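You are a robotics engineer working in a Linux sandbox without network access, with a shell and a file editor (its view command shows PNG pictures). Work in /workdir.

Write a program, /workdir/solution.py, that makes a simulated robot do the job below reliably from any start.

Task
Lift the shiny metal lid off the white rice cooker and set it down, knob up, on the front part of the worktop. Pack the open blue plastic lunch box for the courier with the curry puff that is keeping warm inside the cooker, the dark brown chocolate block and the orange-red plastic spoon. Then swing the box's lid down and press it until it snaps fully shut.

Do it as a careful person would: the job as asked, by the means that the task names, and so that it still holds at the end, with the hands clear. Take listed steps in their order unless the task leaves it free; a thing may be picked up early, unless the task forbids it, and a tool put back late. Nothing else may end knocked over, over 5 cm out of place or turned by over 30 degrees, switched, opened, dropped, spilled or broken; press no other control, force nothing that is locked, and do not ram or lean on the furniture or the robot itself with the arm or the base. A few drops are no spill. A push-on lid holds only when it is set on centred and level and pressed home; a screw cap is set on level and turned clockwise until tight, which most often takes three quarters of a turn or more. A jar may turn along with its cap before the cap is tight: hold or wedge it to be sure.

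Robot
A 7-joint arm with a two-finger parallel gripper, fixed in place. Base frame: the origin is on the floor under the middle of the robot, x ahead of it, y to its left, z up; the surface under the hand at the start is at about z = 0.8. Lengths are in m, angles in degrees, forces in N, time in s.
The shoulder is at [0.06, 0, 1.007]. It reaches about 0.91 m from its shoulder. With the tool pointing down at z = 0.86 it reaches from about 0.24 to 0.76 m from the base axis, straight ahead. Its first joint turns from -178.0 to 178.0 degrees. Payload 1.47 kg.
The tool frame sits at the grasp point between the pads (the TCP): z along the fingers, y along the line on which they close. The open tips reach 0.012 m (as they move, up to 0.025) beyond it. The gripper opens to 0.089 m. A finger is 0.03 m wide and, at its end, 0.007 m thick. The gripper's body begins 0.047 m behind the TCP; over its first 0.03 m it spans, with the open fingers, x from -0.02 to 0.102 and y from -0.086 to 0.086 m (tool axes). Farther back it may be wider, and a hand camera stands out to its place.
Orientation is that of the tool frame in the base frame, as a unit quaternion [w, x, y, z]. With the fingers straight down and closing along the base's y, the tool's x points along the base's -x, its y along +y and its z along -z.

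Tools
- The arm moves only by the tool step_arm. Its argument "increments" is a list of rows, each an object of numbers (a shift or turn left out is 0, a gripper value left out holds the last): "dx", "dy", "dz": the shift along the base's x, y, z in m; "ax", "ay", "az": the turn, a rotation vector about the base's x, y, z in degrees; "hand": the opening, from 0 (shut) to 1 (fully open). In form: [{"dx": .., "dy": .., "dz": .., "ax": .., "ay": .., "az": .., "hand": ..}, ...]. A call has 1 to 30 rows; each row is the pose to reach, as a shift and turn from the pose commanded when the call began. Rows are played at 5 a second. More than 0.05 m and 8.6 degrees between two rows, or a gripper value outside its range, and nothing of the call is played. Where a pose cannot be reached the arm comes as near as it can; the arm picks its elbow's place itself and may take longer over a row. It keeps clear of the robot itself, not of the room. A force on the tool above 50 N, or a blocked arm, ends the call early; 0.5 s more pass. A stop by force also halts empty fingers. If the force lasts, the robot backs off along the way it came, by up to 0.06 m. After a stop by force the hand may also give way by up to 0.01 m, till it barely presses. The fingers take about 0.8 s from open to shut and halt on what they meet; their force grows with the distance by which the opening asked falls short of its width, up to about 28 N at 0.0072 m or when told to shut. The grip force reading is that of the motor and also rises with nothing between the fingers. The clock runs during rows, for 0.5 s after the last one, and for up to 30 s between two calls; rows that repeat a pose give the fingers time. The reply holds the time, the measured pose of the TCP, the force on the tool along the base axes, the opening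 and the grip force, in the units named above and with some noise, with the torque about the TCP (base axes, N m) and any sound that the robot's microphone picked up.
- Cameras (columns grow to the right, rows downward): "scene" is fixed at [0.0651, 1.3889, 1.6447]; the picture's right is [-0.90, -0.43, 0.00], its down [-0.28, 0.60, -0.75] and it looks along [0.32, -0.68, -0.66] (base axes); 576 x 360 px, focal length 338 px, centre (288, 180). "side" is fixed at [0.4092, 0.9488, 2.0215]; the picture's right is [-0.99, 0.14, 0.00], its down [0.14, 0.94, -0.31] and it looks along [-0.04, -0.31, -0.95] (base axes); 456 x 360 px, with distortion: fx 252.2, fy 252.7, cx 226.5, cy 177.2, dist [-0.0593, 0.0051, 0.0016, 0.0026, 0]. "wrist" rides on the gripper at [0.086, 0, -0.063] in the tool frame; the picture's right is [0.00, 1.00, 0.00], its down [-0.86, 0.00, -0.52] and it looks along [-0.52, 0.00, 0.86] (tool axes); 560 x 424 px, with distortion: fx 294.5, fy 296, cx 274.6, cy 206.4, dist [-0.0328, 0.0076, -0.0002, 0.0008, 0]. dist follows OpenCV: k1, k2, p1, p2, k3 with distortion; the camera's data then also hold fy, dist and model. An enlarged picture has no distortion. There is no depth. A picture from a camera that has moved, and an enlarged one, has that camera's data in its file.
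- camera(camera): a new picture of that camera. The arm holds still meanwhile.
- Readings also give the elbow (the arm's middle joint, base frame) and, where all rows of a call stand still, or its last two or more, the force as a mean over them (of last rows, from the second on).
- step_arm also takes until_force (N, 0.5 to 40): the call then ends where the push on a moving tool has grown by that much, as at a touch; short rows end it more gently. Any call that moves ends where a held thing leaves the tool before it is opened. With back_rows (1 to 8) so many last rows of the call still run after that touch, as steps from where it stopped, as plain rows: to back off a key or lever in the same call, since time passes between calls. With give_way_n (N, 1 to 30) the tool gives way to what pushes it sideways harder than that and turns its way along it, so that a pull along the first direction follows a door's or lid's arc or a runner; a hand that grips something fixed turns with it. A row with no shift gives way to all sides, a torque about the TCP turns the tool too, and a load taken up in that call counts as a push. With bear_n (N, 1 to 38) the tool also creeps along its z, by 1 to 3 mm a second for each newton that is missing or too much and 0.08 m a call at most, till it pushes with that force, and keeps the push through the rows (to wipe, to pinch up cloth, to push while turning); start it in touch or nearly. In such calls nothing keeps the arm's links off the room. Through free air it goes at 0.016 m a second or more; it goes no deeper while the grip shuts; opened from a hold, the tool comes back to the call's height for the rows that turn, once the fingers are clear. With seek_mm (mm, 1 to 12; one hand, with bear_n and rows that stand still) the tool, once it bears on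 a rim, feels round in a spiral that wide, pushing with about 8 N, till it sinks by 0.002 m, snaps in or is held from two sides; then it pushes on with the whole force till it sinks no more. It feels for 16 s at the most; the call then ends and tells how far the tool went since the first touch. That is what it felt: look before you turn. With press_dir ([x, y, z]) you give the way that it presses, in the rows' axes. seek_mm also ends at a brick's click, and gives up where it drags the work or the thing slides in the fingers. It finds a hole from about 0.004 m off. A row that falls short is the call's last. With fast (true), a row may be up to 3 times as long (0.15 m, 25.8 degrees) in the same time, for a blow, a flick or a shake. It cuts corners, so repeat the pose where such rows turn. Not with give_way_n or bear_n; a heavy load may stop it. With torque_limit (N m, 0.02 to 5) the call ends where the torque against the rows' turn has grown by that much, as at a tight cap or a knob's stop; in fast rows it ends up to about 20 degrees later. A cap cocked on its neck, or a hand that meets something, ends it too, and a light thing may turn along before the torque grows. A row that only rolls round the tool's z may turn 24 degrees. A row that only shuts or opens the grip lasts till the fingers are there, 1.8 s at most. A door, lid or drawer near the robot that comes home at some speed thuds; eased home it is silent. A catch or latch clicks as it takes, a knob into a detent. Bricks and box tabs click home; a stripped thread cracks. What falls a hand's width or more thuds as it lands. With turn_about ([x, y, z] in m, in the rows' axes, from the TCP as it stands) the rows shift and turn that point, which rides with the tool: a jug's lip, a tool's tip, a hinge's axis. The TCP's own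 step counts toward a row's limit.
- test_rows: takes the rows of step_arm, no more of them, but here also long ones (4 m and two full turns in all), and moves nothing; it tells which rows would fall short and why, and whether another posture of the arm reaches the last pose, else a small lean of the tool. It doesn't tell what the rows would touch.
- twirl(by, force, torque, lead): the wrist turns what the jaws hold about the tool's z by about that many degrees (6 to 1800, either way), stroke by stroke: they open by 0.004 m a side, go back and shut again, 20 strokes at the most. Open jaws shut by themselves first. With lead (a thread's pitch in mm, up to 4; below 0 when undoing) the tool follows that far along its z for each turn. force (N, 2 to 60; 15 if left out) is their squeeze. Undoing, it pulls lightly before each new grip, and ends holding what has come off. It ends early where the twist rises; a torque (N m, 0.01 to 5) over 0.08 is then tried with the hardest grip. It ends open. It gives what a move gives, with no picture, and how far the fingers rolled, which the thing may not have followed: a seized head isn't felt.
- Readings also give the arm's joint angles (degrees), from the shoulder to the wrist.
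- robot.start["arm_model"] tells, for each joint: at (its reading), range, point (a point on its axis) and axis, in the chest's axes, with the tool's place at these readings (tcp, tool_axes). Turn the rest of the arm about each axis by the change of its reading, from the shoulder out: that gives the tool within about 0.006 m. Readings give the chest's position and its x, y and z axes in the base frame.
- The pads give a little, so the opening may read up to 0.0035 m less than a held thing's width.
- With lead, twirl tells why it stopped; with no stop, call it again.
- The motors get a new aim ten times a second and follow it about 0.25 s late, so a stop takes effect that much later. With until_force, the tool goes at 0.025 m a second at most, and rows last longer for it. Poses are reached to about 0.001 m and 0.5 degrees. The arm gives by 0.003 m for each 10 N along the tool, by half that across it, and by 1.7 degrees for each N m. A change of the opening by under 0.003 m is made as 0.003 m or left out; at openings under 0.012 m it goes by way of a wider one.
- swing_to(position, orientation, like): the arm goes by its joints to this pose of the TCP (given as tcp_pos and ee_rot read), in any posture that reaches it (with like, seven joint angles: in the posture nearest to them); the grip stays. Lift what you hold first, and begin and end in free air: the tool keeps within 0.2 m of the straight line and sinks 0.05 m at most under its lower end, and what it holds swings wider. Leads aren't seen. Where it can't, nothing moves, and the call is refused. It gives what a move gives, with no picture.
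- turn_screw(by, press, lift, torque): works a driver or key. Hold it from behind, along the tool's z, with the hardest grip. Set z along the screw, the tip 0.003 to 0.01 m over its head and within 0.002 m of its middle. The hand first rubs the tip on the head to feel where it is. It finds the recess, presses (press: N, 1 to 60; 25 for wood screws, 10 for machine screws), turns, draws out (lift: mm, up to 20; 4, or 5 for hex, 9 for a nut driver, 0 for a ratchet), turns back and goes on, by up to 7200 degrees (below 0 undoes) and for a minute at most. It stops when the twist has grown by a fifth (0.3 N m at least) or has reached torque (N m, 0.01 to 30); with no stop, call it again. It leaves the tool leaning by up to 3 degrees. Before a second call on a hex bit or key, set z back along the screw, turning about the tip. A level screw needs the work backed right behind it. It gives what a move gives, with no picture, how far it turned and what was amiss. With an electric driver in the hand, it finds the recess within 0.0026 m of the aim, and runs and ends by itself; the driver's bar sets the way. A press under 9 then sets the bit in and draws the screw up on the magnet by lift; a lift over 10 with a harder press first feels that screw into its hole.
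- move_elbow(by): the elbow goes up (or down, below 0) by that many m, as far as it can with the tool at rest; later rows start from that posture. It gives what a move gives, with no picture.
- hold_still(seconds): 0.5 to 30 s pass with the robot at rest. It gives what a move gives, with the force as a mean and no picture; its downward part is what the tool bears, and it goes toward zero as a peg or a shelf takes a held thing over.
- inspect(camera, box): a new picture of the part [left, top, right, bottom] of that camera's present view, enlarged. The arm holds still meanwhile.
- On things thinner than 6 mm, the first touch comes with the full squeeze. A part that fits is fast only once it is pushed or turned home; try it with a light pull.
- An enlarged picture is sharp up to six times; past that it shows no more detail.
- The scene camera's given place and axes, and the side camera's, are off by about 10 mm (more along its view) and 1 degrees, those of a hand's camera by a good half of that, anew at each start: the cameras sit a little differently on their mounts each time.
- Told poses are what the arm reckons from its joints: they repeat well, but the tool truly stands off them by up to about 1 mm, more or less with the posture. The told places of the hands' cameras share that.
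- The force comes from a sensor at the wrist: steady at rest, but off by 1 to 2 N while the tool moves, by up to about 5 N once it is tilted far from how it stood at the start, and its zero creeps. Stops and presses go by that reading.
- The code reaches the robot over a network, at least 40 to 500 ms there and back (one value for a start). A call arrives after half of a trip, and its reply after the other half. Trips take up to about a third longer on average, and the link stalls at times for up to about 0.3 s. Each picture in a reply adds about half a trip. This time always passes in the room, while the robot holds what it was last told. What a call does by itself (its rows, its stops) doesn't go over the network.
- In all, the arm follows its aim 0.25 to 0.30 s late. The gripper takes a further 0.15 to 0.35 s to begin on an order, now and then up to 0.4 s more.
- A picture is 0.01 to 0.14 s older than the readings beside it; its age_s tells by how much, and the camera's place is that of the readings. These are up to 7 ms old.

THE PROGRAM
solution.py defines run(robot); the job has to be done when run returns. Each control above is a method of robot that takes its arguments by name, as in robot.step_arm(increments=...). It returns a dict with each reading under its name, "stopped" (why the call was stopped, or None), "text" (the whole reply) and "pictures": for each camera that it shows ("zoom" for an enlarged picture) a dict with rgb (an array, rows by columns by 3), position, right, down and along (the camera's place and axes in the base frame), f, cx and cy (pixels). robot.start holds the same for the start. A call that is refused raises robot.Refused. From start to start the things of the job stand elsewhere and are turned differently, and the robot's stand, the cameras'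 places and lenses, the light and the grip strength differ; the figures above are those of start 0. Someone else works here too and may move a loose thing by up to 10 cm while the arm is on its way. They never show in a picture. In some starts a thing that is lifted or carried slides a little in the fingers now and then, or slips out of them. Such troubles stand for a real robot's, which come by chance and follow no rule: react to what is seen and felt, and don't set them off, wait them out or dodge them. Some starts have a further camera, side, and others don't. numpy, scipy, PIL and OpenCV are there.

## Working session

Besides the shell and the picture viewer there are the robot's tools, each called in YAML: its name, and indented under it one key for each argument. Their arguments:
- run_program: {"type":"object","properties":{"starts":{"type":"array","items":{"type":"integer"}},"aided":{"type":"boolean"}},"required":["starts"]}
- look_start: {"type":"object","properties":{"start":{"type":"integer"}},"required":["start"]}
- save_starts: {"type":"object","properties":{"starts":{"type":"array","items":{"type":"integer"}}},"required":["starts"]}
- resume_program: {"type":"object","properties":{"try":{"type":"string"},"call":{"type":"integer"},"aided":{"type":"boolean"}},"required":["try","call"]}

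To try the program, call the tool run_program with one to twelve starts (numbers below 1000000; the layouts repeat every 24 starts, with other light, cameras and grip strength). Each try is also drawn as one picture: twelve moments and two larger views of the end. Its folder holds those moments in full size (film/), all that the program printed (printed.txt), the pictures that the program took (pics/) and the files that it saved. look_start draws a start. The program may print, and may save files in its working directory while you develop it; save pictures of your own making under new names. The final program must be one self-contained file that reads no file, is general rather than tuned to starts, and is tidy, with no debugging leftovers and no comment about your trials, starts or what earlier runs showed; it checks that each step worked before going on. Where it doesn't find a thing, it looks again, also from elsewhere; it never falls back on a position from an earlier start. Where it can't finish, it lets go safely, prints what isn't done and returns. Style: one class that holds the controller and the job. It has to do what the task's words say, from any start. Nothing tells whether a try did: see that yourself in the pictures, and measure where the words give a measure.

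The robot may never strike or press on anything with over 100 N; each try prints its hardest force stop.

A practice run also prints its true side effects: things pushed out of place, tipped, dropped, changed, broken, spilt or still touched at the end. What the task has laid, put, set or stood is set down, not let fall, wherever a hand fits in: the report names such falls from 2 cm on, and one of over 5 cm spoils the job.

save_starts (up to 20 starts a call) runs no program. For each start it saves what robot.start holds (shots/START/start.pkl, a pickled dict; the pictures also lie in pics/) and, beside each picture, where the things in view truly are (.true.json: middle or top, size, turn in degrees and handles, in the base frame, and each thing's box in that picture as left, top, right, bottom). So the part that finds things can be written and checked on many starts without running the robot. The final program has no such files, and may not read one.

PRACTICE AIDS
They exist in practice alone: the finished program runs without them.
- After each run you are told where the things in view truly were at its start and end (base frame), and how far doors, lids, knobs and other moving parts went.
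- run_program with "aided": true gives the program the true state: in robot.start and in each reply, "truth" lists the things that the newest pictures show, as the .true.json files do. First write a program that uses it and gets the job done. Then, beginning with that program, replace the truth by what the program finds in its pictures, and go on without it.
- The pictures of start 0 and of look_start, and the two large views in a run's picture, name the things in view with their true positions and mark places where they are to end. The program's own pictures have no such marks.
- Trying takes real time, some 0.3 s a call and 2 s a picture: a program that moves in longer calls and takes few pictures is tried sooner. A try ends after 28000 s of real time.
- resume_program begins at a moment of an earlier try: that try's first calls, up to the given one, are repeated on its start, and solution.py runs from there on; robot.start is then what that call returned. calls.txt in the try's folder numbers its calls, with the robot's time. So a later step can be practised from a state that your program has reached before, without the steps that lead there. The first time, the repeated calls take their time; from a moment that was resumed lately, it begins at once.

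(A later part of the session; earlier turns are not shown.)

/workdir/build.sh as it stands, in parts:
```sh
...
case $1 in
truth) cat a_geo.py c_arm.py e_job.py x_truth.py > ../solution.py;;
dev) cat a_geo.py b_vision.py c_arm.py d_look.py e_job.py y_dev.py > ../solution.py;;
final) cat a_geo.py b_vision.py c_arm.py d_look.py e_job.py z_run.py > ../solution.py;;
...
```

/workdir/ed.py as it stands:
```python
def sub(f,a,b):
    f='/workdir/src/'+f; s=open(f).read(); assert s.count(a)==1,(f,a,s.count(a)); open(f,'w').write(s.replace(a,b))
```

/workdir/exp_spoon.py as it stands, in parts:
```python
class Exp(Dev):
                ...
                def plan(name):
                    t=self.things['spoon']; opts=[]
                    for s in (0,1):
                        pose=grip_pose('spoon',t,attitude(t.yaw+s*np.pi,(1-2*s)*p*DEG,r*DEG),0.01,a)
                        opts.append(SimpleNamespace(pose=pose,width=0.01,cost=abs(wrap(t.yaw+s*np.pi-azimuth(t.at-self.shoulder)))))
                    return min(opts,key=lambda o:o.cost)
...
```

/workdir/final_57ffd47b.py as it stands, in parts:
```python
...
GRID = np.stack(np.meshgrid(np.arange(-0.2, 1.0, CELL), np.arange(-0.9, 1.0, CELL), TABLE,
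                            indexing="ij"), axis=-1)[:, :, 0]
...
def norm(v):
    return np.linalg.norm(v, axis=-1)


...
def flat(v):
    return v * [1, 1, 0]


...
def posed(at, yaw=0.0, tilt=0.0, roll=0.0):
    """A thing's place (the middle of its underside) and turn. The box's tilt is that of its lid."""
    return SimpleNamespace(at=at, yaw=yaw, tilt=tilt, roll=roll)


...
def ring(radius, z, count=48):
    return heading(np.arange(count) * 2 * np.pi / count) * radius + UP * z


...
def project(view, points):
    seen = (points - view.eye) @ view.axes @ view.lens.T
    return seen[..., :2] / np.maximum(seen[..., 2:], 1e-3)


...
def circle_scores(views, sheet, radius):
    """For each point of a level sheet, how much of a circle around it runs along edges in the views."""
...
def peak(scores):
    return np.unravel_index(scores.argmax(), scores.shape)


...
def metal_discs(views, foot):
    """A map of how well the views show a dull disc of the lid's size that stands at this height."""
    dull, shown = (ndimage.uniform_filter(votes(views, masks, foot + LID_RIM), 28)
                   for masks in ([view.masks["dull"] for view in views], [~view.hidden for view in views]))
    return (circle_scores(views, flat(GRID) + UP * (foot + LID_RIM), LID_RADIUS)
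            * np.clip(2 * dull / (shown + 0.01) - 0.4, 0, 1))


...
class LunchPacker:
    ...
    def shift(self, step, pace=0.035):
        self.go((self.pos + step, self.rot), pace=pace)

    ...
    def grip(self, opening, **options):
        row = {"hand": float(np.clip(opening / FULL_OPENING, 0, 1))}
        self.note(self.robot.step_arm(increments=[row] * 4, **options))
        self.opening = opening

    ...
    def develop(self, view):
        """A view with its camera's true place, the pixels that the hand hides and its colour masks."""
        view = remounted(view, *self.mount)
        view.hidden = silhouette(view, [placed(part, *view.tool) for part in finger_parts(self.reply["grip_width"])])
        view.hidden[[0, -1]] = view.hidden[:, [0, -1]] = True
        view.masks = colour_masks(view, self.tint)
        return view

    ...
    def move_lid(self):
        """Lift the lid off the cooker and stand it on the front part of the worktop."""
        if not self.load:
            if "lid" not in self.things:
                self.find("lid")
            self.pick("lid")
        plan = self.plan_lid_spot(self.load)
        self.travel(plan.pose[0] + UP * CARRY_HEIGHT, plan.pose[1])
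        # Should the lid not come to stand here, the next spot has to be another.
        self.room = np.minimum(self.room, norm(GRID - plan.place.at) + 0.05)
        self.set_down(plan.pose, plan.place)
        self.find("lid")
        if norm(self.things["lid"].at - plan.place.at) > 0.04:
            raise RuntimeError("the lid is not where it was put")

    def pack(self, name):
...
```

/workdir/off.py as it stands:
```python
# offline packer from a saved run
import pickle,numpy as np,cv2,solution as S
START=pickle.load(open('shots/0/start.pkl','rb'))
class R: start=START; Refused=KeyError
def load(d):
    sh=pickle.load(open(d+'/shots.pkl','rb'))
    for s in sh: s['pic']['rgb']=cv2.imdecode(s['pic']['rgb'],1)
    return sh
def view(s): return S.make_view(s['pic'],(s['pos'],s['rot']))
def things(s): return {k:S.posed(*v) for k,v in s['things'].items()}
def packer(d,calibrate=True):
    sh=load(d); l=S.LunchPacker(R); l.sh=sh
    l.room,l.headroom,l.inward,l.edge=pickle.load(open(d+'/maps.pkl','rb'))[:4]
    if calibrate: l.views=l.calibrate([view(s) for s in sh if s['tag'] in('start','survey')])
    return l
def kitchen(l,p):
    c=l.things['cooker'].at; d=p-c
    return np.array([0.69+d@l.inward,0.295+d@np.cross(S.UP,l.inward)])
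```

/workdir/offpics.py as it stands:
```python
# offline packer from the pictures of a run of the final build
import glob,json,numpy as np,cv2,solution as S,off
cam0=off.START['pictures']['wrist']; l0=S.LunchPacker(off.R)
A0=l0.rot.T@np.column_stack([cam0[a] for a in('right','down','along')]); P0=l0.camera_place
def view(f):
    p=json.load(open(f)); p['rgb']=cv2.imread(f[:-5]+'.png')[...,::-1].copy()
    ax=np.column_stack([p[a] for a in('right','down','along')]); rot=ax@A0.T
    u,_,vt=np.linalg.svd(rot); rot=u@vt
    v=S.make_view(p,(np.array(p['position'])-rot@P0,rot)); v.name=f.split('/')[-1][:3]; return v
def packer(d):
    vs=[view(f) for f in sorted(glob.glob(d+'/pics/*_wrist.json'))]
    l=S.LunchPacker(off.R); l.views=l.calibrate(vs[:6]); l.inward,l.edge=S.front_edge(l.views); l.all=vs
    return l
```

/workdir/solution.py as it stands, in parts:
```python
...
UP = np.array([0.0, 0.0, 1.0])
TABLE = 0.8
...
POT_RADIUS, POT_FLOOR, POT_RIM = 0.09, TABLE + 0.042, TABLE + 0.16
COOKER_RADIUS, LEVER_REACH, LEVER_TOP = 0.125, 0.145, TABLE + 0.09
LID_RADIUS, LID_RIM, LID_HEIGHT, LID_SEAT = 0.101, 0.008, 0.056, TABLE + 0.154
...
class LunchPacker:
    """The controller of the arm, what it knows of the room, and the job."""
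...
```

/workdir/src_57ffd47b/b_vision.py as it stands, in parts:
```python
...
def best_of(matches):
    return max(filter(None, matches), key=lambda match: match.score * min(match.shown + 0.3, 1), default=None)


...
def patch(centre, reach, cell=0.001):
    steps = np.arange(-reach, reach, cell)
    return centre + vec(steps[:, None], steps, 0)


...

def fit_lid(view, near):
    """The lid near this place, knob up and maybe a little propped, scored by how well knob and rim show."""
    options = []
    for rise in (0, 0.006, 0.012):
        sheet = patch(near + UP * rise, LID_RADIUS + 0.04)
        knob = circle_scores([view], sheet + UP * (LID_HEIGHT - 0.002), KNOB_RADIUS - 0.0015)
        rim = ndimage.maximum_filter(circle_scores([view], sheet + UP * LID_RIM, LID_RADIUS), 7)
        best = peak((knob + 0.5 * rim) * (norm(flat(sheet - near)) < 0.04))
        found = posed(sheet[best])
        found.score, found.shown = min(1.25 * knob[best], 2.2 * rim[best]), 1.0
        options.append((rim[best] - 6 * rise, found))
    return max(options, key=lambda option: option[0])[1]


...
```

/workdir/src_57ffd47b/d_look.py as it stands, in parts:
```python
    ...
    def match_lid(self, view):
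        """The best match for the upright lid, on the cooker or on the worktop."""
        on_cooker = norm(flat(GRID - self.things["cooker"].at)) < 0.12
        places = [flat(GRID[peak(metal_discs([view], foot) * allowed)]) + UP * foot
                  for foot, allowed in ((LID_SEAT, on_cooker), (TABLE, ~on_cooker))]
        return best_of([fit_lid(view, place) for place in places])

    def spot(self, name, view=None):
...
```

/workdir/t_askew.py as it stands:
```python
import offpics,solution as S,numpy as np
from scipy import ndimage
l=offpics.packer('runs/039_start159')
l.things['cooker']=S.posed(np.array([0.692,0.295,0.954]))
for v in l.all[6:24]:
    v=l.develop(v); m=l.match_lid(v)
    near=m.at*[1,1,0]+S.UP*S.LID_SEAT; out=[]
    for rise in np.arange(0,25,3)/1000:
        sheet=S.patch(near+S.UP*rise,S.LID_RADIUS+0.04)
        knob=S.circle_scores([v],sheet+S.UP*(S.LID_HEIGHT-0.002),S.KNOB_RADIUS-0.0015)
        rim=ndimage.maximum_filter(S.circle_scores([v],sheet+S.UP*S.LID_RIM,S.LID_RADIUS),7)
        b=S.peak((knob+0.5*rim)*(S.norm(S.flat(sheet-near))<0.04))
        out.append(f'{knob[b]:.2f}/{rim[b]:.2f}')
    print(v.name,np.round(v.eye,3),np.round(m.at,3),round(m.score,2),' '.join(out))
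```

```bash
cd /workdir && cat > t_askew2.py <<'EOF'
import offpics,solution as S,numpy as np,cv2
from scipy import ndimage
l=offpics.packer('runs/039_start159')
l.things['cooker']=S.posed(np.array([0.692,0.295,0.954]))
rows=[]
for v in l.all[10:13]:
    v=l.develop(v)
    im=v.rgb.clip(0,255).astype(np.uint8)[...,::-1].copy()
    m=(v.masks['dull']*255).astype(np.uint8)[...,None].repeat(3,2)
    d=S.metal_discs([v],S.LID_SEAT); c=S.circle_scores([v],S.flat(S.GRID)+S.UP*(S.LID_SEAT+S.LID_RIM),S.LID_RADIUS)
    i,j=S.peak(-S.norm(S.flat(S.GRID-np.array([0.661,0.293,0]))))
    print(v.name,'disc at true',d[i-1:i+2,j-1:j+2].max().round(2),'circle at true',c[i-1:i+2,j-1:j+2].max().round(2),'peak',S.GRID[S.peak(d)].round(3),d.max().round(2))
    dd=cv2.resize((d[i-30:i+30,j-30:j+30].clip(0,.5)*510).astype(np.uint8),(424,424),interpolation=cv2.INTER_NEAREST)[...,None].repeat(3,2)
    rows.append(np.hstack([im,m,dd]))
cv2.imwrite('v/a.png',cv2.resize(np.vstack(rows),None,fx=.7,fy=.7))
EOF
python3 t_askew2.py; for d in runs/0*; do if grep -q -E "move_lid" $d/printed.txt 2>/dev/null; then echo $d $(ls $d/shots.pkl 2>/dev/null | wc -l) $(grep move_lid $d/printed.txt | head -2 | cut -c1-70 | tr '\n' '|'); fi; done
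```

```text
045 disc at true 0.37 circle at true 0.37 peak [0.635 0.28  0.8  ] 0.44
049 disc at true 0.34 circle at true 0.34 peak [0.58  0.305 0.8  ] 0.42
053 disc at true 0.41 circle at true 0.41 peak [0.64  0.285 0.8  ] 0.46
runs/020_start59 1 move_lid: stopped in row 7: the held thing left the tool; the commande|move_lid: stopped in row 5: the force on the tool passed its limit at |
runs/022_start12 1 move_lid: stopped in row 5: the held thing left the tool; the commande|
runs/024_start15 1 move_lid: cannot find the lid|move_lid: cannot find the lid|
runs/025_start102 1 move_lid: stopped in row 4: the held thing left the tool; the commande|move_lid: could not line up on the lid|
runs/026_start104 1 move_lid: stopped in row 4: the held thing left the tool; the commande|
runs/026_start113 1 move_lid: found no footing for the lid|move_lid: found no footing for the lid|
runs/037_start270 1 move_lid: stopped in row 5: the held thing left the tool; the commande|
runs/038_start144 0 move_lid: stopped in row 5: the held thing left the tool; the commande|
runs/038_start154 0 move_lid: lost the lid|
runs/039_start159 0 move_lid: stopped in row 4: the held thing left the tool; the commande|move_lid: could not line up on the lid|
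```

View /workdir/v/a.png

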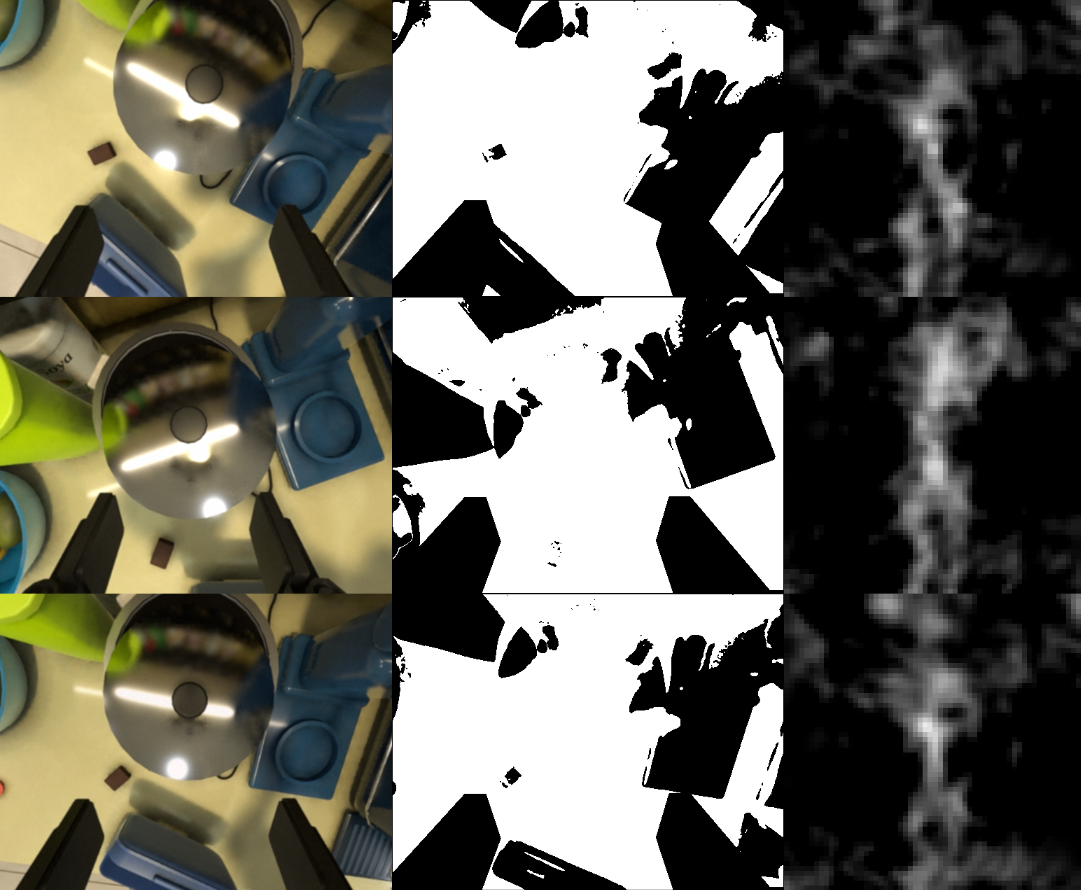

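```bash
cd /workdir && cp solution.py old_sol.py && python3 - <<'EOF'
from ed import sub
sub('b_vision.py','''def fit_lid(view, near):
    """The lid near this place, knob up and maybe a little propped, scored by how well knob and rim show."""
    options = []
    for rise in (0, 0.006, 0.012):
        sheet = patch(near + UP * rise, LID_RADIUS + 0.04)
''','''def fit_lid(view, near, reach):
    """The lid within reach of a place, knob up and maybe a little propped, scored by how well knob and rim show."""
    options = []
    for rise in (0, 0.006, 0.012):
        sheet = patch(near + UP * rise, LID_RADIUS + reach)
''')
sub('b_vision.py','(norm(flat(sheet - near)) < 0.04))','(norm(flat(sheet - near)) < reach))')
sub('d_look.py','''        on_cooker = norm(flat(GRID - self.things["cooker"].at)) < 0.12
        places = [flat(GRID[peak(metal_discs([view], foot) * allowed)]) + UP * foot
                  for foot, allowed in ((LID_SEAT, on_cooker), (TABLE, ~on_cooker))]
        return best_of([fit_lid(view, place) for place in places])
''','''        cooker = flat(self.things["cooker"].at)
        places = [GRID[peak(metal_discs([view], TABLE) * (norm(flat(GRID - cooker)) > COOKER_RADIUS))]]
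        if "lid" in self.things and self.things["lid"].at[2] < POT_FLOOR:
            places.append(flat(self.things["lid"].at) + UP * TABLE)
        return best_of([fit_lid(view, cooker + UP * LID_SEAT, COOKER_RADIUS)]
                       + [fit_lid(view, place, 0.04) for place in places])
''')
EOF
./build.sh dev && python3 t_askew.py | cut -c1-60
cat > t_lid2.py <<'EOF'
import sys,glob,time,numpy as np,off,solution as S,old_sol as O
from multiprocessing import Pool
def one(d):
    out=[]
    try: l=off.packer(d)
    except Exception as e: return [(d,'ERR',str(e))]
    o=O.LunchPacker(off.R)
    for i,s in enumerate(l.sh):
        if s['tag'] in('spot lid',) and 'cooker' in s['things']:
            l.things=o.things=off.things(s); l.reply={'grip_width':s['width']}
            v=l.develop(off.view(s)); t=time.process_time(); a=l.match_lid(v); t=time.process_time()-t; b=o.match_lid(v)
            out.append((d,i,a.at,a.score,b.at,b.score,t))
            if len(out)>9: break
    return out
if __name__=='__main__':
    ds=[d[:-10] for d in sorted(glob.glob('runs/0[234]*/shots.pkl'))]
    n=0;ts=[]
    with Pool(6) as p:
        for out in p.imap(one,ds):
            for r in out:
                if r[1]=='ERR': print(r); continue
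                d,i,a,sa,b,sb,t=r; n+=1; ts.append(t)
                if (sa>.68)!=(sb>.68) or (sa>.68 and S.norm(a-b)>0.003): print(d,i,'new',a.round(3),round(sa,2),'old',b.round(3),round(sb,2))
    print(n,np.mean(ts))
EOF
nproc; OMP_NUM_THREADS=1 timeout 560 python3 t_lid2.py
```

```text
020 [0.684 0.296 1.231] [0.691 0.295 0.954] 1.03 0.83/0.84 0
025 [0.406 0.603 1.247] [0.077 0.355 0.8  ] 0.35 0.00/0.03 0
032 [0.667 0.302 1.2  ] [0.69  0.295 0.954] 1.0 0.80/0.88 0.
034 [0.694 0.292 1.154] [0.692 0.295 0.954] 1.01 0.81/0.81 0
045 [0.635 0.293 1.21 ] [0.658 0.293 0.96 ] 0.98 0.81/0.39 0
049 [0.634 0.299 1.206] [0.659 0.293 0.96 ] 0.98 0.81/0.39 0
053 [0.663 0.296 1.217] [0.661 0.293 0.96 ] 1.05 0.79/0.40 0
057 [0.637 0.3   1.206] [0.659 0.293 0.96 ] 0.99 0.83/0.38 0
061 [0.659 0.289 1.217] [0.661 0.293 0.96 ] 1.03 0.78/0.37 0
065 [0.637 0.299 1.206] [0.659 0.293 0.96 ] 0.99 0.82/0.37 0
069 [0.66  0.289 1.217] [0.661 0.293 0.96 ] 1.03 0.76/0.39 0
073 [0.636 0.299 1.205] [0.659 0.293 0.96 ] 1.0 0.82/0.39 0.
077 [0.66  0.289 1.217] [0.661 0.293 0.96 ] 1.03 0.78/0.37 0
081 [0.636 0.3   1.206] [0.658 0.293 0.96 ] 0.98 0.82/0.37 0
084 [0.66  0.289 1.216] [0.661 0.293 0.96 ] 1.03 0.77/0.35 0
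089 [0.636 0.301 1.206] [0.658 0.293 0.96 ] 1.0 0.82/0.39 0.
093 [0.659 0.289 1.217] [0.661 0.293 0.96 ] 1.02 0.78/0.37 0
097 [0.637 0.299 1.206] [0.658 0.293 0.96 ] 0.99 0.82/0.38 0
2
('runs/020_start50', 'ERR', "[Errno 2] No such file or directory: 'runs/020_start50/maps.pkl'")
('runs/020_start52', 'ERR', "[Errno 2] No such file or directory: 'runs/020_start52/maps.pkl'")
('runs/020_start53', 'ERR', "[Errno 2] No such file or directory: 'runs/020_start53/maps.pkl'")
('runs/020_start56', 'ERR', "[Errno 2] No such file or directory: 'runs/020_start56/maps.pkl'")
('runs/020_start58', 'ERR', "[Errno 2] No such file or directory: 'runs/020_start58/maps.pkl'")
('runs/020_start59', 'ERR', "[Errno 2] No such file or directory: 'runs/020_start59/maps.pkl'")
('runs/020_start61', 'ERR', "[Errno 2] No such file or directory: 'runs/020_start61/maps.pkl'")
('runs/020_start64', 'ERR', "[Errno 2] No such file or directory: 'runs/020_start64/maps.pkl'")
('runs/020_start65', 'ERR', "[Errno 2] No such file or directory: 'runs/020_start65/maps.pkl'")
('runs/020_start67', 'ERR', "[Errno 2] No such file or directory: 'runs/020_start67/maps.pkl'")
('runs/020_start70', 'ERR', "[Errno 2] No such file or directory: 'runs/020_start70/maps.pkl'")
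('runs/020_start71', 'ERR', "[Errno 2] No such file or directory: 'runs/020_start71/maps.pkl'")
('runs/021_start0', 'ERR', "[Errno 2] No such file or directory: 'runs/021_start0/maps.pkl'")
runs/024_start15 11 new [0.397 0.024 0.812] 0.83 old [0.582 0.226 0.8  ] 0.4
394 0.4488543326192893
```

```bash
cd /workdir && python3 - <<'EOF'
import off,solution as S,numpy as np,cv2
l=off.packer('runs/024_start15'); s=l.sh[11]; l.things=off.things(s); l.reply={'grip_width':s['width']}
v=l.develop(off.view(s)); m=l.match_lid(v); print(l.things['lid'].at, m.at)
im=v.rgb.clip(0,255).astype(np.uint8)[...,::-1].copy()
for p in np.vstack([S.project(v,m.at+S.ring(S.LID_RADIUS,S.LID_RIM)),S.project(v,m.at+S.ring(S.KNOB_RADIUS,S.LID_HEIGHT,16))]): cv2.circle(im,tuple(int(x) for x in p),1,(0,0,255),-1)
cv2.imwrite('v/a.png',im)
EOF
```

```text
[0.4   0.015 0.8  ] [0.397 0.024 0.812]
```

View /workdir/v/a.png

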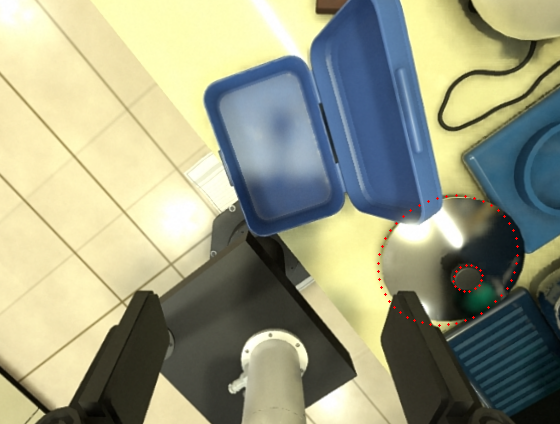

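```bash
cd /workdir && for d in 020_start59 022_start12 025_start102 026_start104 037_start270; do echo == $d; grep -m1 -B4 -A0 "left the tool" runs/$d/log.txt | grep -E "^  t" | cut -c1-75; grep -A25 -m1 "left the tool" runs/$d/log.txt | grep -E "SEEN lid" | head -1; done; echo; cat runs/0[23]*/log.txt | grep "SEEN lid" | grep -v UNSEEN | sed 's/.*\[\(.*\)\].*/\1/' | awk '{print $3}' | sort | uniq -c; grep -l "SEEN lid .* 0.8[01][26]" runs/0[23]*/log.txt
```

```text
== 020_start59
  t32 [0.6546, 0.3078, 1.0573] F [0.4, -0.1, 0.5] w 0.0707 0.0 [41, 23, -8,
  t35 [0.6838, 0.2969, 1.0111] F [0.2, 0.0, 0.6] w 0.0707 0.0 [38, 27, -8, 
  t38 [0.6841, 0.2973, 1.0115] F [0.7, 0.3, 0.9] w 0.0353 27.4 [38, 27, -8,
  t40 [0.6841, 0.2968, 1.0631] F [0.5, 0.0, -0.8] w 0.0353 27.4 [38, 27, -7
  t42 [0.5438, 0.2971, 1.0763] F [0.2, 0.0, 0.8] w 0.0 23.0 [46, 3, -5, 103
== 022_start12
  t39 [0.6842, 0.2461, 1.0111] F [-0.7, -0.3, 0.8] w 0.0708 0.0 [34, 23, -6
  t41 [0.6839, 0.2461, 1.0112] F [-0.6, -0.3, 0.9] w 0.0357 27.9 [34, 23, -
  t43 [0.6836, 0.2461, 1.0414] F [-0.9, -0.2, 0.6] w 0.0024 2.4 [34, 22, -6
SEEN lid [0.689 0.245 0.954] 0 0 score 1.07 shown 1.00 None 0.2s
== 025_start102
  t38 [0.688, -0.1548, 1.0105] F [0.3, -0.2, 0.0] w 0.0707 0.0 [-6, 18, -8,
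  t40 [0.6877, -0.154, 1.0107] F [0.3, -0.6, 0.5] w 0.0356 27.4 [-6, 18, -8
  t42 [0.687, -0.1543, 1.0406] F [0.2, -0.3, -1.2] w 0.0356 27.5 [-6, 17, -
  t43 [0.6372, -0.1545, 1.0403] F [0.1, 0.2, 0.4] w 0.0 19.4 [-6, 8, -9, 10
UNSEEN lid
== 026_start104
  t38 [0.6857, 0.1934, 1.0116] F [-0.8, 0.1, 0.8] w 0.0707 0.2 [17, 13, 0, 
  t40 [0.6855, 0.1934, 1.0116] F [-0.8, 0.1, 0.7] w 0.0352 28.0 [17, 13, 0,
  t42 [0.6854, 0.1935, 1.0417] F [-0.8, -0.2, -1.3] w 0.0352 28.0 [17, 11, 
  t43 [0.6352, 0.1933, 1.0415] F [-1.0, -0.5, 0.6] w 0.0 19.3 [19, 2, 0, 11
SEEN lid [0.663 0.195 0.96 ] 0 0 score 0.92 shown 1.00 None 0.3s
== 037_start270
  t50 [0.6877, -0.1538, 1.0107] F [-0.2, 0.1, 0.3] w 0.0707 0.0 [-7, 18, -7
  t52 [0.6882, -0.1529, 1.0108] F [0.0, -0.3, 0.0] w 0.0355 28.1 [-7, 18, -
  t54 [0.6878, -0.1533, 1.0416] F [0.1, -0.1, 0.2] w 0.0 18.5 [-7, 17, -7, 
SEEN lid [ 0.691 -0.151  0.954] 0 0 score 1.05 shown 1.00 None 0.3s

      3 0.245,
      3 0.295,
     87 0.8
    317 0.954
      5 0.96
```

```bash
cd /workdir && python3 - <<'EOF'
from ed import sub
sub('e_job.py','''        if norm(self.things["lid"].at - plan.place.at) > 0.04:
            raise RuntimeError("the lid is not where it was put")
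''','''        astray = self.things["lid"].at - plan.place.at
        if norm(astray) > 0.04 or astray[2] > 0.01:
            raise RuntimeError("the lid does not lie where it was put")
''')
EOF
./build.sh dev && cat >> solution.py <<'EOF'


class Dropper(Dev):
    dropped = False
    def pick(self, name):
        super().pick(name)
        if name == 'lid' and not self.dropped:
            self.dropped = True
            rng = np.random.default_rng(int(self.robot.start['pictures']['wrist']['rgb'].sum()) % 100000)
            more, side = rng.uniform(-0.035, 0.03), rng.uniform(-0.02, 0.02)
            self.shift(-self.inward * more + np.cross(UP, self.inward) * side, 0.02)
            print(f'released on purpose {0.05 + more:.3f} forward, {side:.3f} aside')
            self.grip(0.06)
            raise RuntimeError('released')

def run(robot):
    Dropper(robot).run()
EOF
```

```text
(no output)
```

run_program:
  starts: [159,144,154,102,133,139]

```text
start 159: the program ran to its end; ended at 302 s after 137 calls; force stops 0; side effects: none; picture: runs/041_start159/film.png
truly, at the start (base frame, m): rice cooker lid middle [0.69, 0.295, 0.982], turned -135.0 degrees; worktop top [0.4, 0.63, 0.8], turned 180.0 degrees; lunch box top [0.3, 0.306, 0.804], turned -109.0 degrees; chocolate block middle [0.474, 0.411, 0.81], turned 140.0 degrees; soup spoon middle [0.379, 0.699, 0.803], turned -50.0 degrees; lunch box lid middle [0.406, 0.269, 0.91], turned to 105.0 degrees (shut 0.0, open 105.0); lunch box middle [0.3, 0.306, 0.821], turned -109.0 degrees; mixer whisk middle [0.547, 0.05, 1.078], turned to -0.0 degrees (shut 0.0, open 360.0)
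truly, at the end (base frame, m): rice cooker lid middle [0.38, 0.51, 0.828], turned -79.0 degrees; worktop top [0.4, 0.63, 0.8], turned 180.0 degrees; lunch box top [0.301, 0.307, 0.804], turned -109.0 degrees; chocolate block middle [0.264, 0.269, 0.814], turned -118.0 degrees; soup spoon middle [0.325, 0.297, 0.807], turned -123.0 degrees; lunch box lid middle [0.299, 0.307, 0.867], turned to -0.0 degrees (shut 0.0, open 105.0); lunch box middle [0.301, 0.307, 0.821], turned -109.0 degrees; cook lever middle [0.598, 0.387, 0.871], turned to -0.0 degrees (shut 0.0, open 16.0); mixer whisk middle [0.547, 0.05, 1.078], turned to -0.0 degrees (shut 0.0, open 360.0)
truly, parts that move: lunch box lid turns from 0 (shut) to 105 (open) degrees: 105 at the start, -0 to 105 on the way, -0 at the end; mixer whisk turns from 0 (shut) to 360 (open) degrees: -0 at the start, -0 to -0 on the way, -0 at the end; water temperature dial turns from 0 (shut) to 240 (open) degrees: 0 at the start, 0 to 0 on the way, 0 at the end; dispenser tap turns from 0 (shut) to 60 (open) degrees: 0 at the start, 0 to 0 on the way, 0 at the end; mixer head turns from 0 (shut) to 52 (open) degrees: 52 at the start, 52 to 52 on the way, 52 at the end; cook lever turns from 0 (shut) to 16 (open) degrees: -0 at the start, -0 to -0 on the way, -0 at the end; pot cupboard right door turns from 0 (shut) to 92 (open) degrees: 0 at the start, 0 to 0 on the way, 0 at the end; cutlery unit top drawer slides from 0 (shut) to 380 (open) mm: 0 at the start, 0 to 0 on the way, 0 at the end
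released on purpose 0.051 forward, -0.019 aside
move_lid: released
The lunch box is packed and shut.
kn=26 kn=22 li=18 grcu=23 pacu=1 grch=0 pach=0 grsp=49 pasp=8 sw=0 cpu 38 t 302

start 144: the program ran to its end; ended at 368 s after 151 calls; force stops 0; side effects: none; picture: runs/041_start144/film.png
truly, at the start (base frame, m): rice cooker lid middle [0.69, 0.295, 0.982], turned -135.0 degrees; worktop top [0.4, 0.63, 0.8], turned 180.0 degrees; lunch box top [0.315, 0.314, 0.804], turned -126.0 degrees; chocolate block middle [0.273, 0.489, 0.81], turned -83.0 degrees; soup spoon middle [0.311, 0.701, 0.803], turned -48.0 degrees; lunch box lid middle [0.405, 0.248, 0.91], turned to 105.0 degrees (shut 0.0, open 105.0); mixer whisk middle [0.547, 0.05, 1.078], turned to -0.0 degrees (shut 0.0, open 360.0); water temperature dial middle [0.355, -0.19, 1.165], turned to 0.0 degrees (shut 0.0, open 240.0); mixer head middle [0.729, 0.05, 1.142], turned to 52.0 degrees (shut 0.0, open 52.0); dispenser tap middle [0.402, -0.19, 1.231], turned to 0.0 degrees (shut 0.0, open 60.0); stand mixer middle [0.65, 0.05, 0.924], turned -90.0 degrees; mixer speed dial middle [0.755, -0.029, 0.93], turned to 0.0 degrees (shut 0.0, open 120.0); lunch box middle [0.315, 0.314, 0.821], turned -126.0 degrees; rice cooker pot middle [0.69, 0.295, 0.899], turned -135.0 degrees; rice cooker cord middle [0.686, 0.178, 0.812]; rice cooker middle [0.687, 0.298, 0.875], turned -135.0 degrees
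truly, at the end (base frame, m): rice cooker lid middle [0.461, 0.506, 0.828], turned -86.0 degrees; worktop top [0.4, 0.63, 0.8], turned 180.0 degrees; lunch box top [0.316, 0.315, 0.804], turned -126.0 degrees; chocolate block middle [0.27, 0.288, 0.814], turned 114.0 degrees; soup spoon middle [0.335, 0.302, 0.807], turned -126.0 degrees; lunch box lid middle [0.314, 0.317, 0.867], turned to -0.0 degrees (shut 0.0, open 105.0); lunch box middle [0.316, 0.315, 0.821], turned -126.0 degrees; cook lever middle [0.598, 0.387, 0.871], turned to -0.0 degrees (shut 0.0, open 16.0); mixer whisk middle [0.547, 0.05, 1.078], turned to -0.0 degrees (shut 0.0, open 360.0); rice cooker pot middle [0.69, 0.295, 0.899], turned -134.0 degrees
truly, parts that move: lunch box lid turns from 0 (shut) to 105 (open) degrees: 105 at the start, -0 to 105 on the way, -0 at the end; mixer whisk turns from 0 (shut) to 360 (open) degrees: -0 at the start, -0 to -0 on the way, -0 at the end; water temperature dial turns from 0 (shut) to 240 (open) degrees: 0 at the start, 0 to 0 on the way, 0 at the end; mixer head turns from 0 (shut) to 52 (open) degrees: 52 at the start, 52 to 52 on the way, 52 at the end; dispenser tap turns from 0 (shut) to 60 (open) degrees: 0 at the start, 0 to 0 on the way, 0 at the end; mixer speed dial turns from 0 (shut) to 120 (open) degrees: 0 at the start, 0 to 0 on the way, 0 at the end; cook lever turns from 0 (shut) to 16 (open) degrees: -0 at the start, -0 to -0 on the way, -0 at the end; pot cupboard right door turns from 0 (shut) to 92 (open) degrees: 0 at the start, 0 to 0 on the way, 0 at the end
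released on purpose 0.049 forward, 0.009 aside
move_lid: released
pack: missed the chocolate
The lunch box is packed and shut.
kn=16 kn=11 li=10 grcu=12 pacu=0 grch=0 grch=0 grch=0 pach=0 grsp=9 pasp=8 sw=0 cpu 49 t 368

start 154: the program ran to its end; ended at 330 s after 137 calls; force stops 0; side effects: none; picture: runs/041_start154/film.png
truly, at the start (base frame, m): rice cooker lid middle [0.74, 0.245, 0.982], turned -135.0 degrees; worktop top [0.45, 0.58, 0.8], turned 180.0 degrees; lunch box top [0.402, 0.173, 0.804], turned -122.0 degrees; chocolate block middle [0.402, 0.392, 0.81], turned 76.0 degrees; soup spoon middle [0.351, 0.621, 0.803], turned 54.0 degrees; lunch box lid middle [0.497, 0.114, 0.91], turned to 105.0 degrees (shut 0.0, open 105.0)
truly, at the end (base frame, m): rice cooker lid middle [0.465, 0.52, 0.828], turned -105.0 degrees; worktop top [0.45, 0.58, 0.8], turned 180.0 degrees; lunch box top [0.403, 0.173, 0.804], turned -122.0 degrees; chocolate block middle [0.413, 0.227, 0.814], turned -79.0 degrees; soup spoon middle [0.425, 0.162, 0.807], turned -115.0 degrees; lunch box lid middle [0.401, 0.175, 0.867], turned to -0.0 degrees (shut 0.0, open 105.0); lunch box middle [0.403, 0.173, 0.821], turned -122.0 degrees; mixer whisk middle [0.597, 0.0, 1.078], turned to -0.0 degrees (shut 0.0, open 360.0); cook lever middle [0.648, 0.337, 0.871], turned to -0.0 degrees (shut 0.0, open 16.0); rice cooker pot middle [0.74, 0.245, 0.899], turned -135.0 degrees; rice cooker middle [0.737, 0.248, 0.875], turned -135.0 degrees; rice cooker cord middle [0.736, 0.128, 0.812]
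truly, parts that move: lunch box lid turns from 0 (shut) to 105 (open) degrees: 105 at the start, -0 to 105 on the way, -0 at the end; mixer whisk turns from 0 (shut) to 360 (open) degrees: -0 at the start, -0 to -0 on the way, -0 at the end; water temperature dial turns from 0 (shut) to 240 (open) degrees: 0 at the start, 0 to 0 on the way, 0 at the end; dispenser tap turns from 0 (shut) to 60 (open) degrees: 0 at the start, 0 to 0 on the way, 0 at the end; mixer head turns from 0 (shut) to 52 (open) degrees: 52 at the start, 52 to 52 on the way, 52 at the end; cook lever turns from 0 (shut) to 16 (open) degrees: -0 at the start, -0 to -0 on the way, -0 at the end; cutlery unit top drawer slides from 0 (shut) to 380 (open) mm: 0 at the start, 0 to 0 on the way, 0 at the end; pot cupboard right door turns from 0 (shut) to 92 (open) degrees: 0 at the start, 0 to 0 on the way, 0 at the end
released on purpose 0.074 forward, 0.019 aside
move_lid: released
The lunch box is packed and shut.
kn=23 kn=17 li=17 grcu=13 pacu=0 grch=0 pach=0 grsp=0 pasp=1 sw=8 cpu 38 t 330

start 102: the program ran to its end; ended at 361 s after 165 calls; force stops 0; side effects: none; picture: runs/041_start102/film.png
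truly, at the start (base frame, m): rice cooker lid middle [0.69, -0.155, 0.982], turned -135.0 degrees; worktop top [0.4, 0.18, 0.8], turned 180.0 degrees; lunch box top [0.368, -0.279, 0.804], turned -71.0 degrees; chocolate block middle [0.368, 0.083, 0.81], turned -78.0 degrees; soup spoon middle [0.342, 0.207, 0.803], turned 159.0 degrees; lunch box lid middle [0.474, -0.243, 0.91], turned to 105.0 degrees (shut 0.0, open 105.0); canister lid middle [0.735, 0.04, 1.045], turned 180.0 degrees
truly, at the end (base frame, m): rice cooker lid middle [0.39, 0.404, 0.828], turned -87.0 degrees; worktop top [0.4, 0.18, 0.8], turned 180.0 degrees; lunch box top [0.37, -0.28, 0.804], turned -71.0 degrees; soup spoon middle [0.396, -0.273, 0.807], turned -70.0 degrees; lunch box lid middle [0.367, -0.281, 0.867], turned to -0.0 degrees (shut 0.0, open 105.0); lunch box middle [0.37, -0.28, 0.821], turned -71.0 degrees; mixer whisk middle [0.547, -0.4, 1.078], turned to -0.0 degrees (shut 0.0, open 360.0); water temperature dial middle [0.355, -0.64, 1.165], turned to 0.0 degrees (shut 0.0, open 240.0); cook lever middle [0.598, -0.063, 0.871], turned to -0.0 degrees (shut 0.0, open 16.0); rice cooker pot middle [0.69, -0.155, 0.899], turned -135.0 degrees; mixer head middle [0.729, -0.4, 1.142], turned to 52.0 degrees (shut 0.0, open 52.0); rice cooker cord middle [0.686, -0.272, 0.812]; rice cooker middle [0.687, -0.152, 0.875], turned -135.0 degrees; stand mixer middle [0.65, -0.4, 0.924], turned -90.0 degrees
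truly, parts that move: lunch box lid turns from 0 (shut) to 105 (open) degrees: 105 at the start, -0 to 105 on the way, -0 at the end; mixer whisk turns from 0 (shut) to 360 (open) degrees: -0 at the start, -0 to -0 on the way, -0 at the end; cook lever turns from 0 (shut) to 16 (open) degrees: -0 at the start, -0 to -0 on the way, -0 at the end; mixer head turns from 0 (shut) to 52 (open) degrees: 52 at the start, 52 to 52 on the way, 52 at the end; water temperature dial turns from 0 (shut) to 240 (open) degrees: 0 at the start, 0 to 0 on the way, 0 at the end
released on purpose 0.078 forward, -0.019 aside
move_lid: released
pack: stopped in row 13: the held thing left the tool; the commanded pose is now the measured one
The lunch box is packed and shut.
kn=6 kn=6 li=6 grcu=11 pacu=0 grch=0 pach=0 grch=0 pach=0 grsp=0 pasp=0 sw=0 cpu 38 t 361

start 133: the program ran to its end; ended at 341 s after 143 calls; force stops 0; side effects: none; picture: runs/041_start133/film.png
truly, at the start (base frame, m): rice cooker lid middle [0.69, 0.295, 0.982], turned -135.0 degrees; worktop top [0.4, 0.63, 0.8], turned 180.0 degrees; lunch box top [0.284, 0.119, 0.804], turned -83.0 degrees; chocolate block middle [0.244, 0.491, 0.81], turned 94.0 degrees; soup spoon middle [0.265, 0.382, 0.803], turned 131.0 degrees; lunch box lid middle [0.395, 0.132, 0.91], turned to 105.0 degrees (shut 0.0, open 105.0); mixer whisk middle [0.547, 0.05, 1.078], turned to -0.0 degrees (shut 0.0, open 360.0); water temperature dial middle [0.355, -0.19, 1.165], turned to 0.0 degrees (shut 0.0, open 240.0); dispenser tap middle [0.402, -0.19, 1.231], turned to 0.0 degrees (shut 0.0, open 60.0); lunch box middle [0.284, 0.119, 0.821], turned -83.0 degrees; mixer head middle [0.729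, 0.05, 1.142], turned to 52.0 degrees (shut 0.0, open 52.0)
truly, at the end (base frame, m): rice cooker lid middle [0.35, 0.671, 0.828], turned -72.0 degrees; worktop top [0.4, 0.63, 0.8], turned 180.0 degrees; lunch box top [0.286, 0.12, 0.804], turned -83.0 degrees; chocolate block middle [0.259, 0.166, 0.814], turned 66.0 degrees; soup spoon middle [0.311, 0.124, 0.807], turned -83.0 degrees; lunch box lid middle [0.284, 0.119, 0.867], turned to -0.0 degrees (shut 0.0, open 105.0); lunch box middle [0.286, 0.12, 0.821], turned -83.0 degrees; mixer whisk middle [0.547, 0.05, 1.078], turned to -0.0 degrees (shut 0.0, open 360.0); water temperature dial middle [0.355, -0.19, 1.165], turned to 0.0 degrees (shut 0.0, open 240.0); dispenser tap middle [0.402, -0.19, 1.231], turned to 0.0 degrees (shut 0.0, open 60.0)
truly, parts that move: lunch box lid turns from 0 (shut) to 105 (open) degrees: 105 at the start, -0 to 105 on the way, -0 at the end; mixer whisk turns from 0 (shut) to 360 (open) degrees: -0 at the start, -0 to -0 on the way, -0 at the end; water temperature dial turns from 0 (shut) to 240 (open) degrees: 0 at the start, 0 to 0 on the way, 0 at the end; dispenser tap turns from 0 (shut) to 60 (open) degrees: 0 at the start, 0 to 0 on the way, 0 at the end; mixer head turns from 0 (shut) to 52 (open) degrees: 52 at the start, 52 to 52 on the way, 52 at the end; cook lever turns from 0 (shut) to 16 (open) degrees: -0 at the start, -0 to -0 on the way, -0 at the end; cutlery unit top drawer slides from 0 (shut) to 380 (open) mm: 0 at the start, 0 to 0 on the way, 0 at the end; pot cupboard right door turns from 0 (shut) to 92 (open) degrees: 0 at the start, 0 to 0 on the way, 0 at the end
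released on purpose 0.066 forward, -0.010 aside
move_lid: released
The lunch box is packed and shut.
kn=7 kn=2 li=1 grcu=13 pacu=0 grch=0 pach=0 grsp=0 pasp=0 sw=1 cpu 34 t 341

start 139: the program ran to its end; ended at 389 s after 187 calls; force stops 0; side effects: none; picture: runs/041_start139/film.png
truly, at the start (base frame, m): rice cooker lid middle [0.69, 0.195, 0.982], turned -135.0 degrees; worktop top [0.4, 0.53, 0.8], turned 180.0 degrees; lunch box top [0.338, 0.187, 0.804], turned -162.0 degrees; chocolate block middle [0.394, 0.529, 0.81], turned -100.0 degrees; soup spoon middle [0.291, 0.351, 0.803], turned 19.0 degrees; lunch box lid middle [0.373, 0.081, 0.91], turned to 105.0 degrees (shut 0.0, open 105.0); mixer whisk middle [0.547, -0.05, 1.078], turned to -0.0 degrees (shut 0.0, open 360.0); mixer head middle [0.729, -0.05, 1.142], turned to 52.0 degrees (shut 0.0, open 52.0); mixer bowl middle [0.691, -0.305, 1.293], turned -120.0 degrees; lunch box middle [0.338, 0.187, 0.821], turned -162.0 degrees; stand mixer middle [0.65, -0.05, 0.924], turned -90.0 degrees; mixer speed dial middle [0.755, -0.129, 0.93], turned to 0.0 degrees (shut 0.0, open 120.0)
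truly, at the end (base frame, m): rice cooker lid middle [0.374, 0.727, 0.828], turned -88.0 degrees; worktop top [0.4, 0.53, 0.8], turned 180.0 degrees; lunch box top [0.34, 0.189, 0.804], turned -162.0 degrees; chocolate block middle [0.285, 0.193, 0.814], turned -116.0 degrees; soup spoon middle [0.348, 0.165, 0.807], turned 15.0 degrees; lunch box lid middle [0.34, 0.192, 0.867], turned to -0.0 degrees (shut 0.0, open 105.0); lunch box middle [0.34, 0.189, 0.821], turned -162.0 degrees; cook lever middle [0.598, 0.287, 0.871], turned to -0.0 degrees (shut 0.0, open 16.0); mixer whisk middle [0.547, -0.05, 1.078], turned to -0.0 degrees (shut 0.0, open 360.0); rice cooker pot middle [0.69, 0.195, 0.899], turned -135.0 degrees; rice cooker middle [0.687, 0.198, 0.875], turned -135.0 degrees; canister lid middle [0.735, 0.39, 1.045], turned 180.0 degrees
truly, parts that move: lunch box lid turns from 0 (shut) to 105 (open) degrees: 105 at the start, -0 to 105 on the way, -0 at the end; mixer whisk turns from 0 (shut) to 360 (open) degrees: -0 at the start, -0 to -0 on the way, -0 at the end; mixer head turns from 0 (shut) to 52 (open) degrees: 52 at the start, 52 to 52 on the way, 52 at the end; mixer speed dial turns from 0 (shut) to 120 (open) degrees: 0 at the start, 0 to 0 on the way, 0 at the end; cook lever turns from 0 (shut) to 16 (open) degrees: -0 at the start, -0 to -0 on the way, -0 at the end; pot cupboard left door turns from 0 (shut) to 92 (open) degrees: 0 at the start, 0 to 0 on the way, 0 at the end; cutlery unit top drawer slides from 0 (shut) to 380 (open) mm: 0 at the start, 0 to 0 on the way, 0 at the end; pot cupboard right door turns from 0 (shut) to 92 (open) degrees: 0 at the start, 0 to 0 on the way, 0 at the end
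move_lid: stopped in row 5: the held thing left the tool; the commanded pose is now the measured one
released on purpose 0.064 forward, 0.012 aside
move_lid: released
pack: lost the spoon
pack: lost the spoon
The lunch box is packed and shut.
kn=9 kn=9 kn=9 li=6 grcu=11 pacu=1 grch=0 pach=0 grsp=0 pasp=3 grsp=0 pasp=3 grsp=0 pasp=3 sw=0 cpu 47 t 389
```

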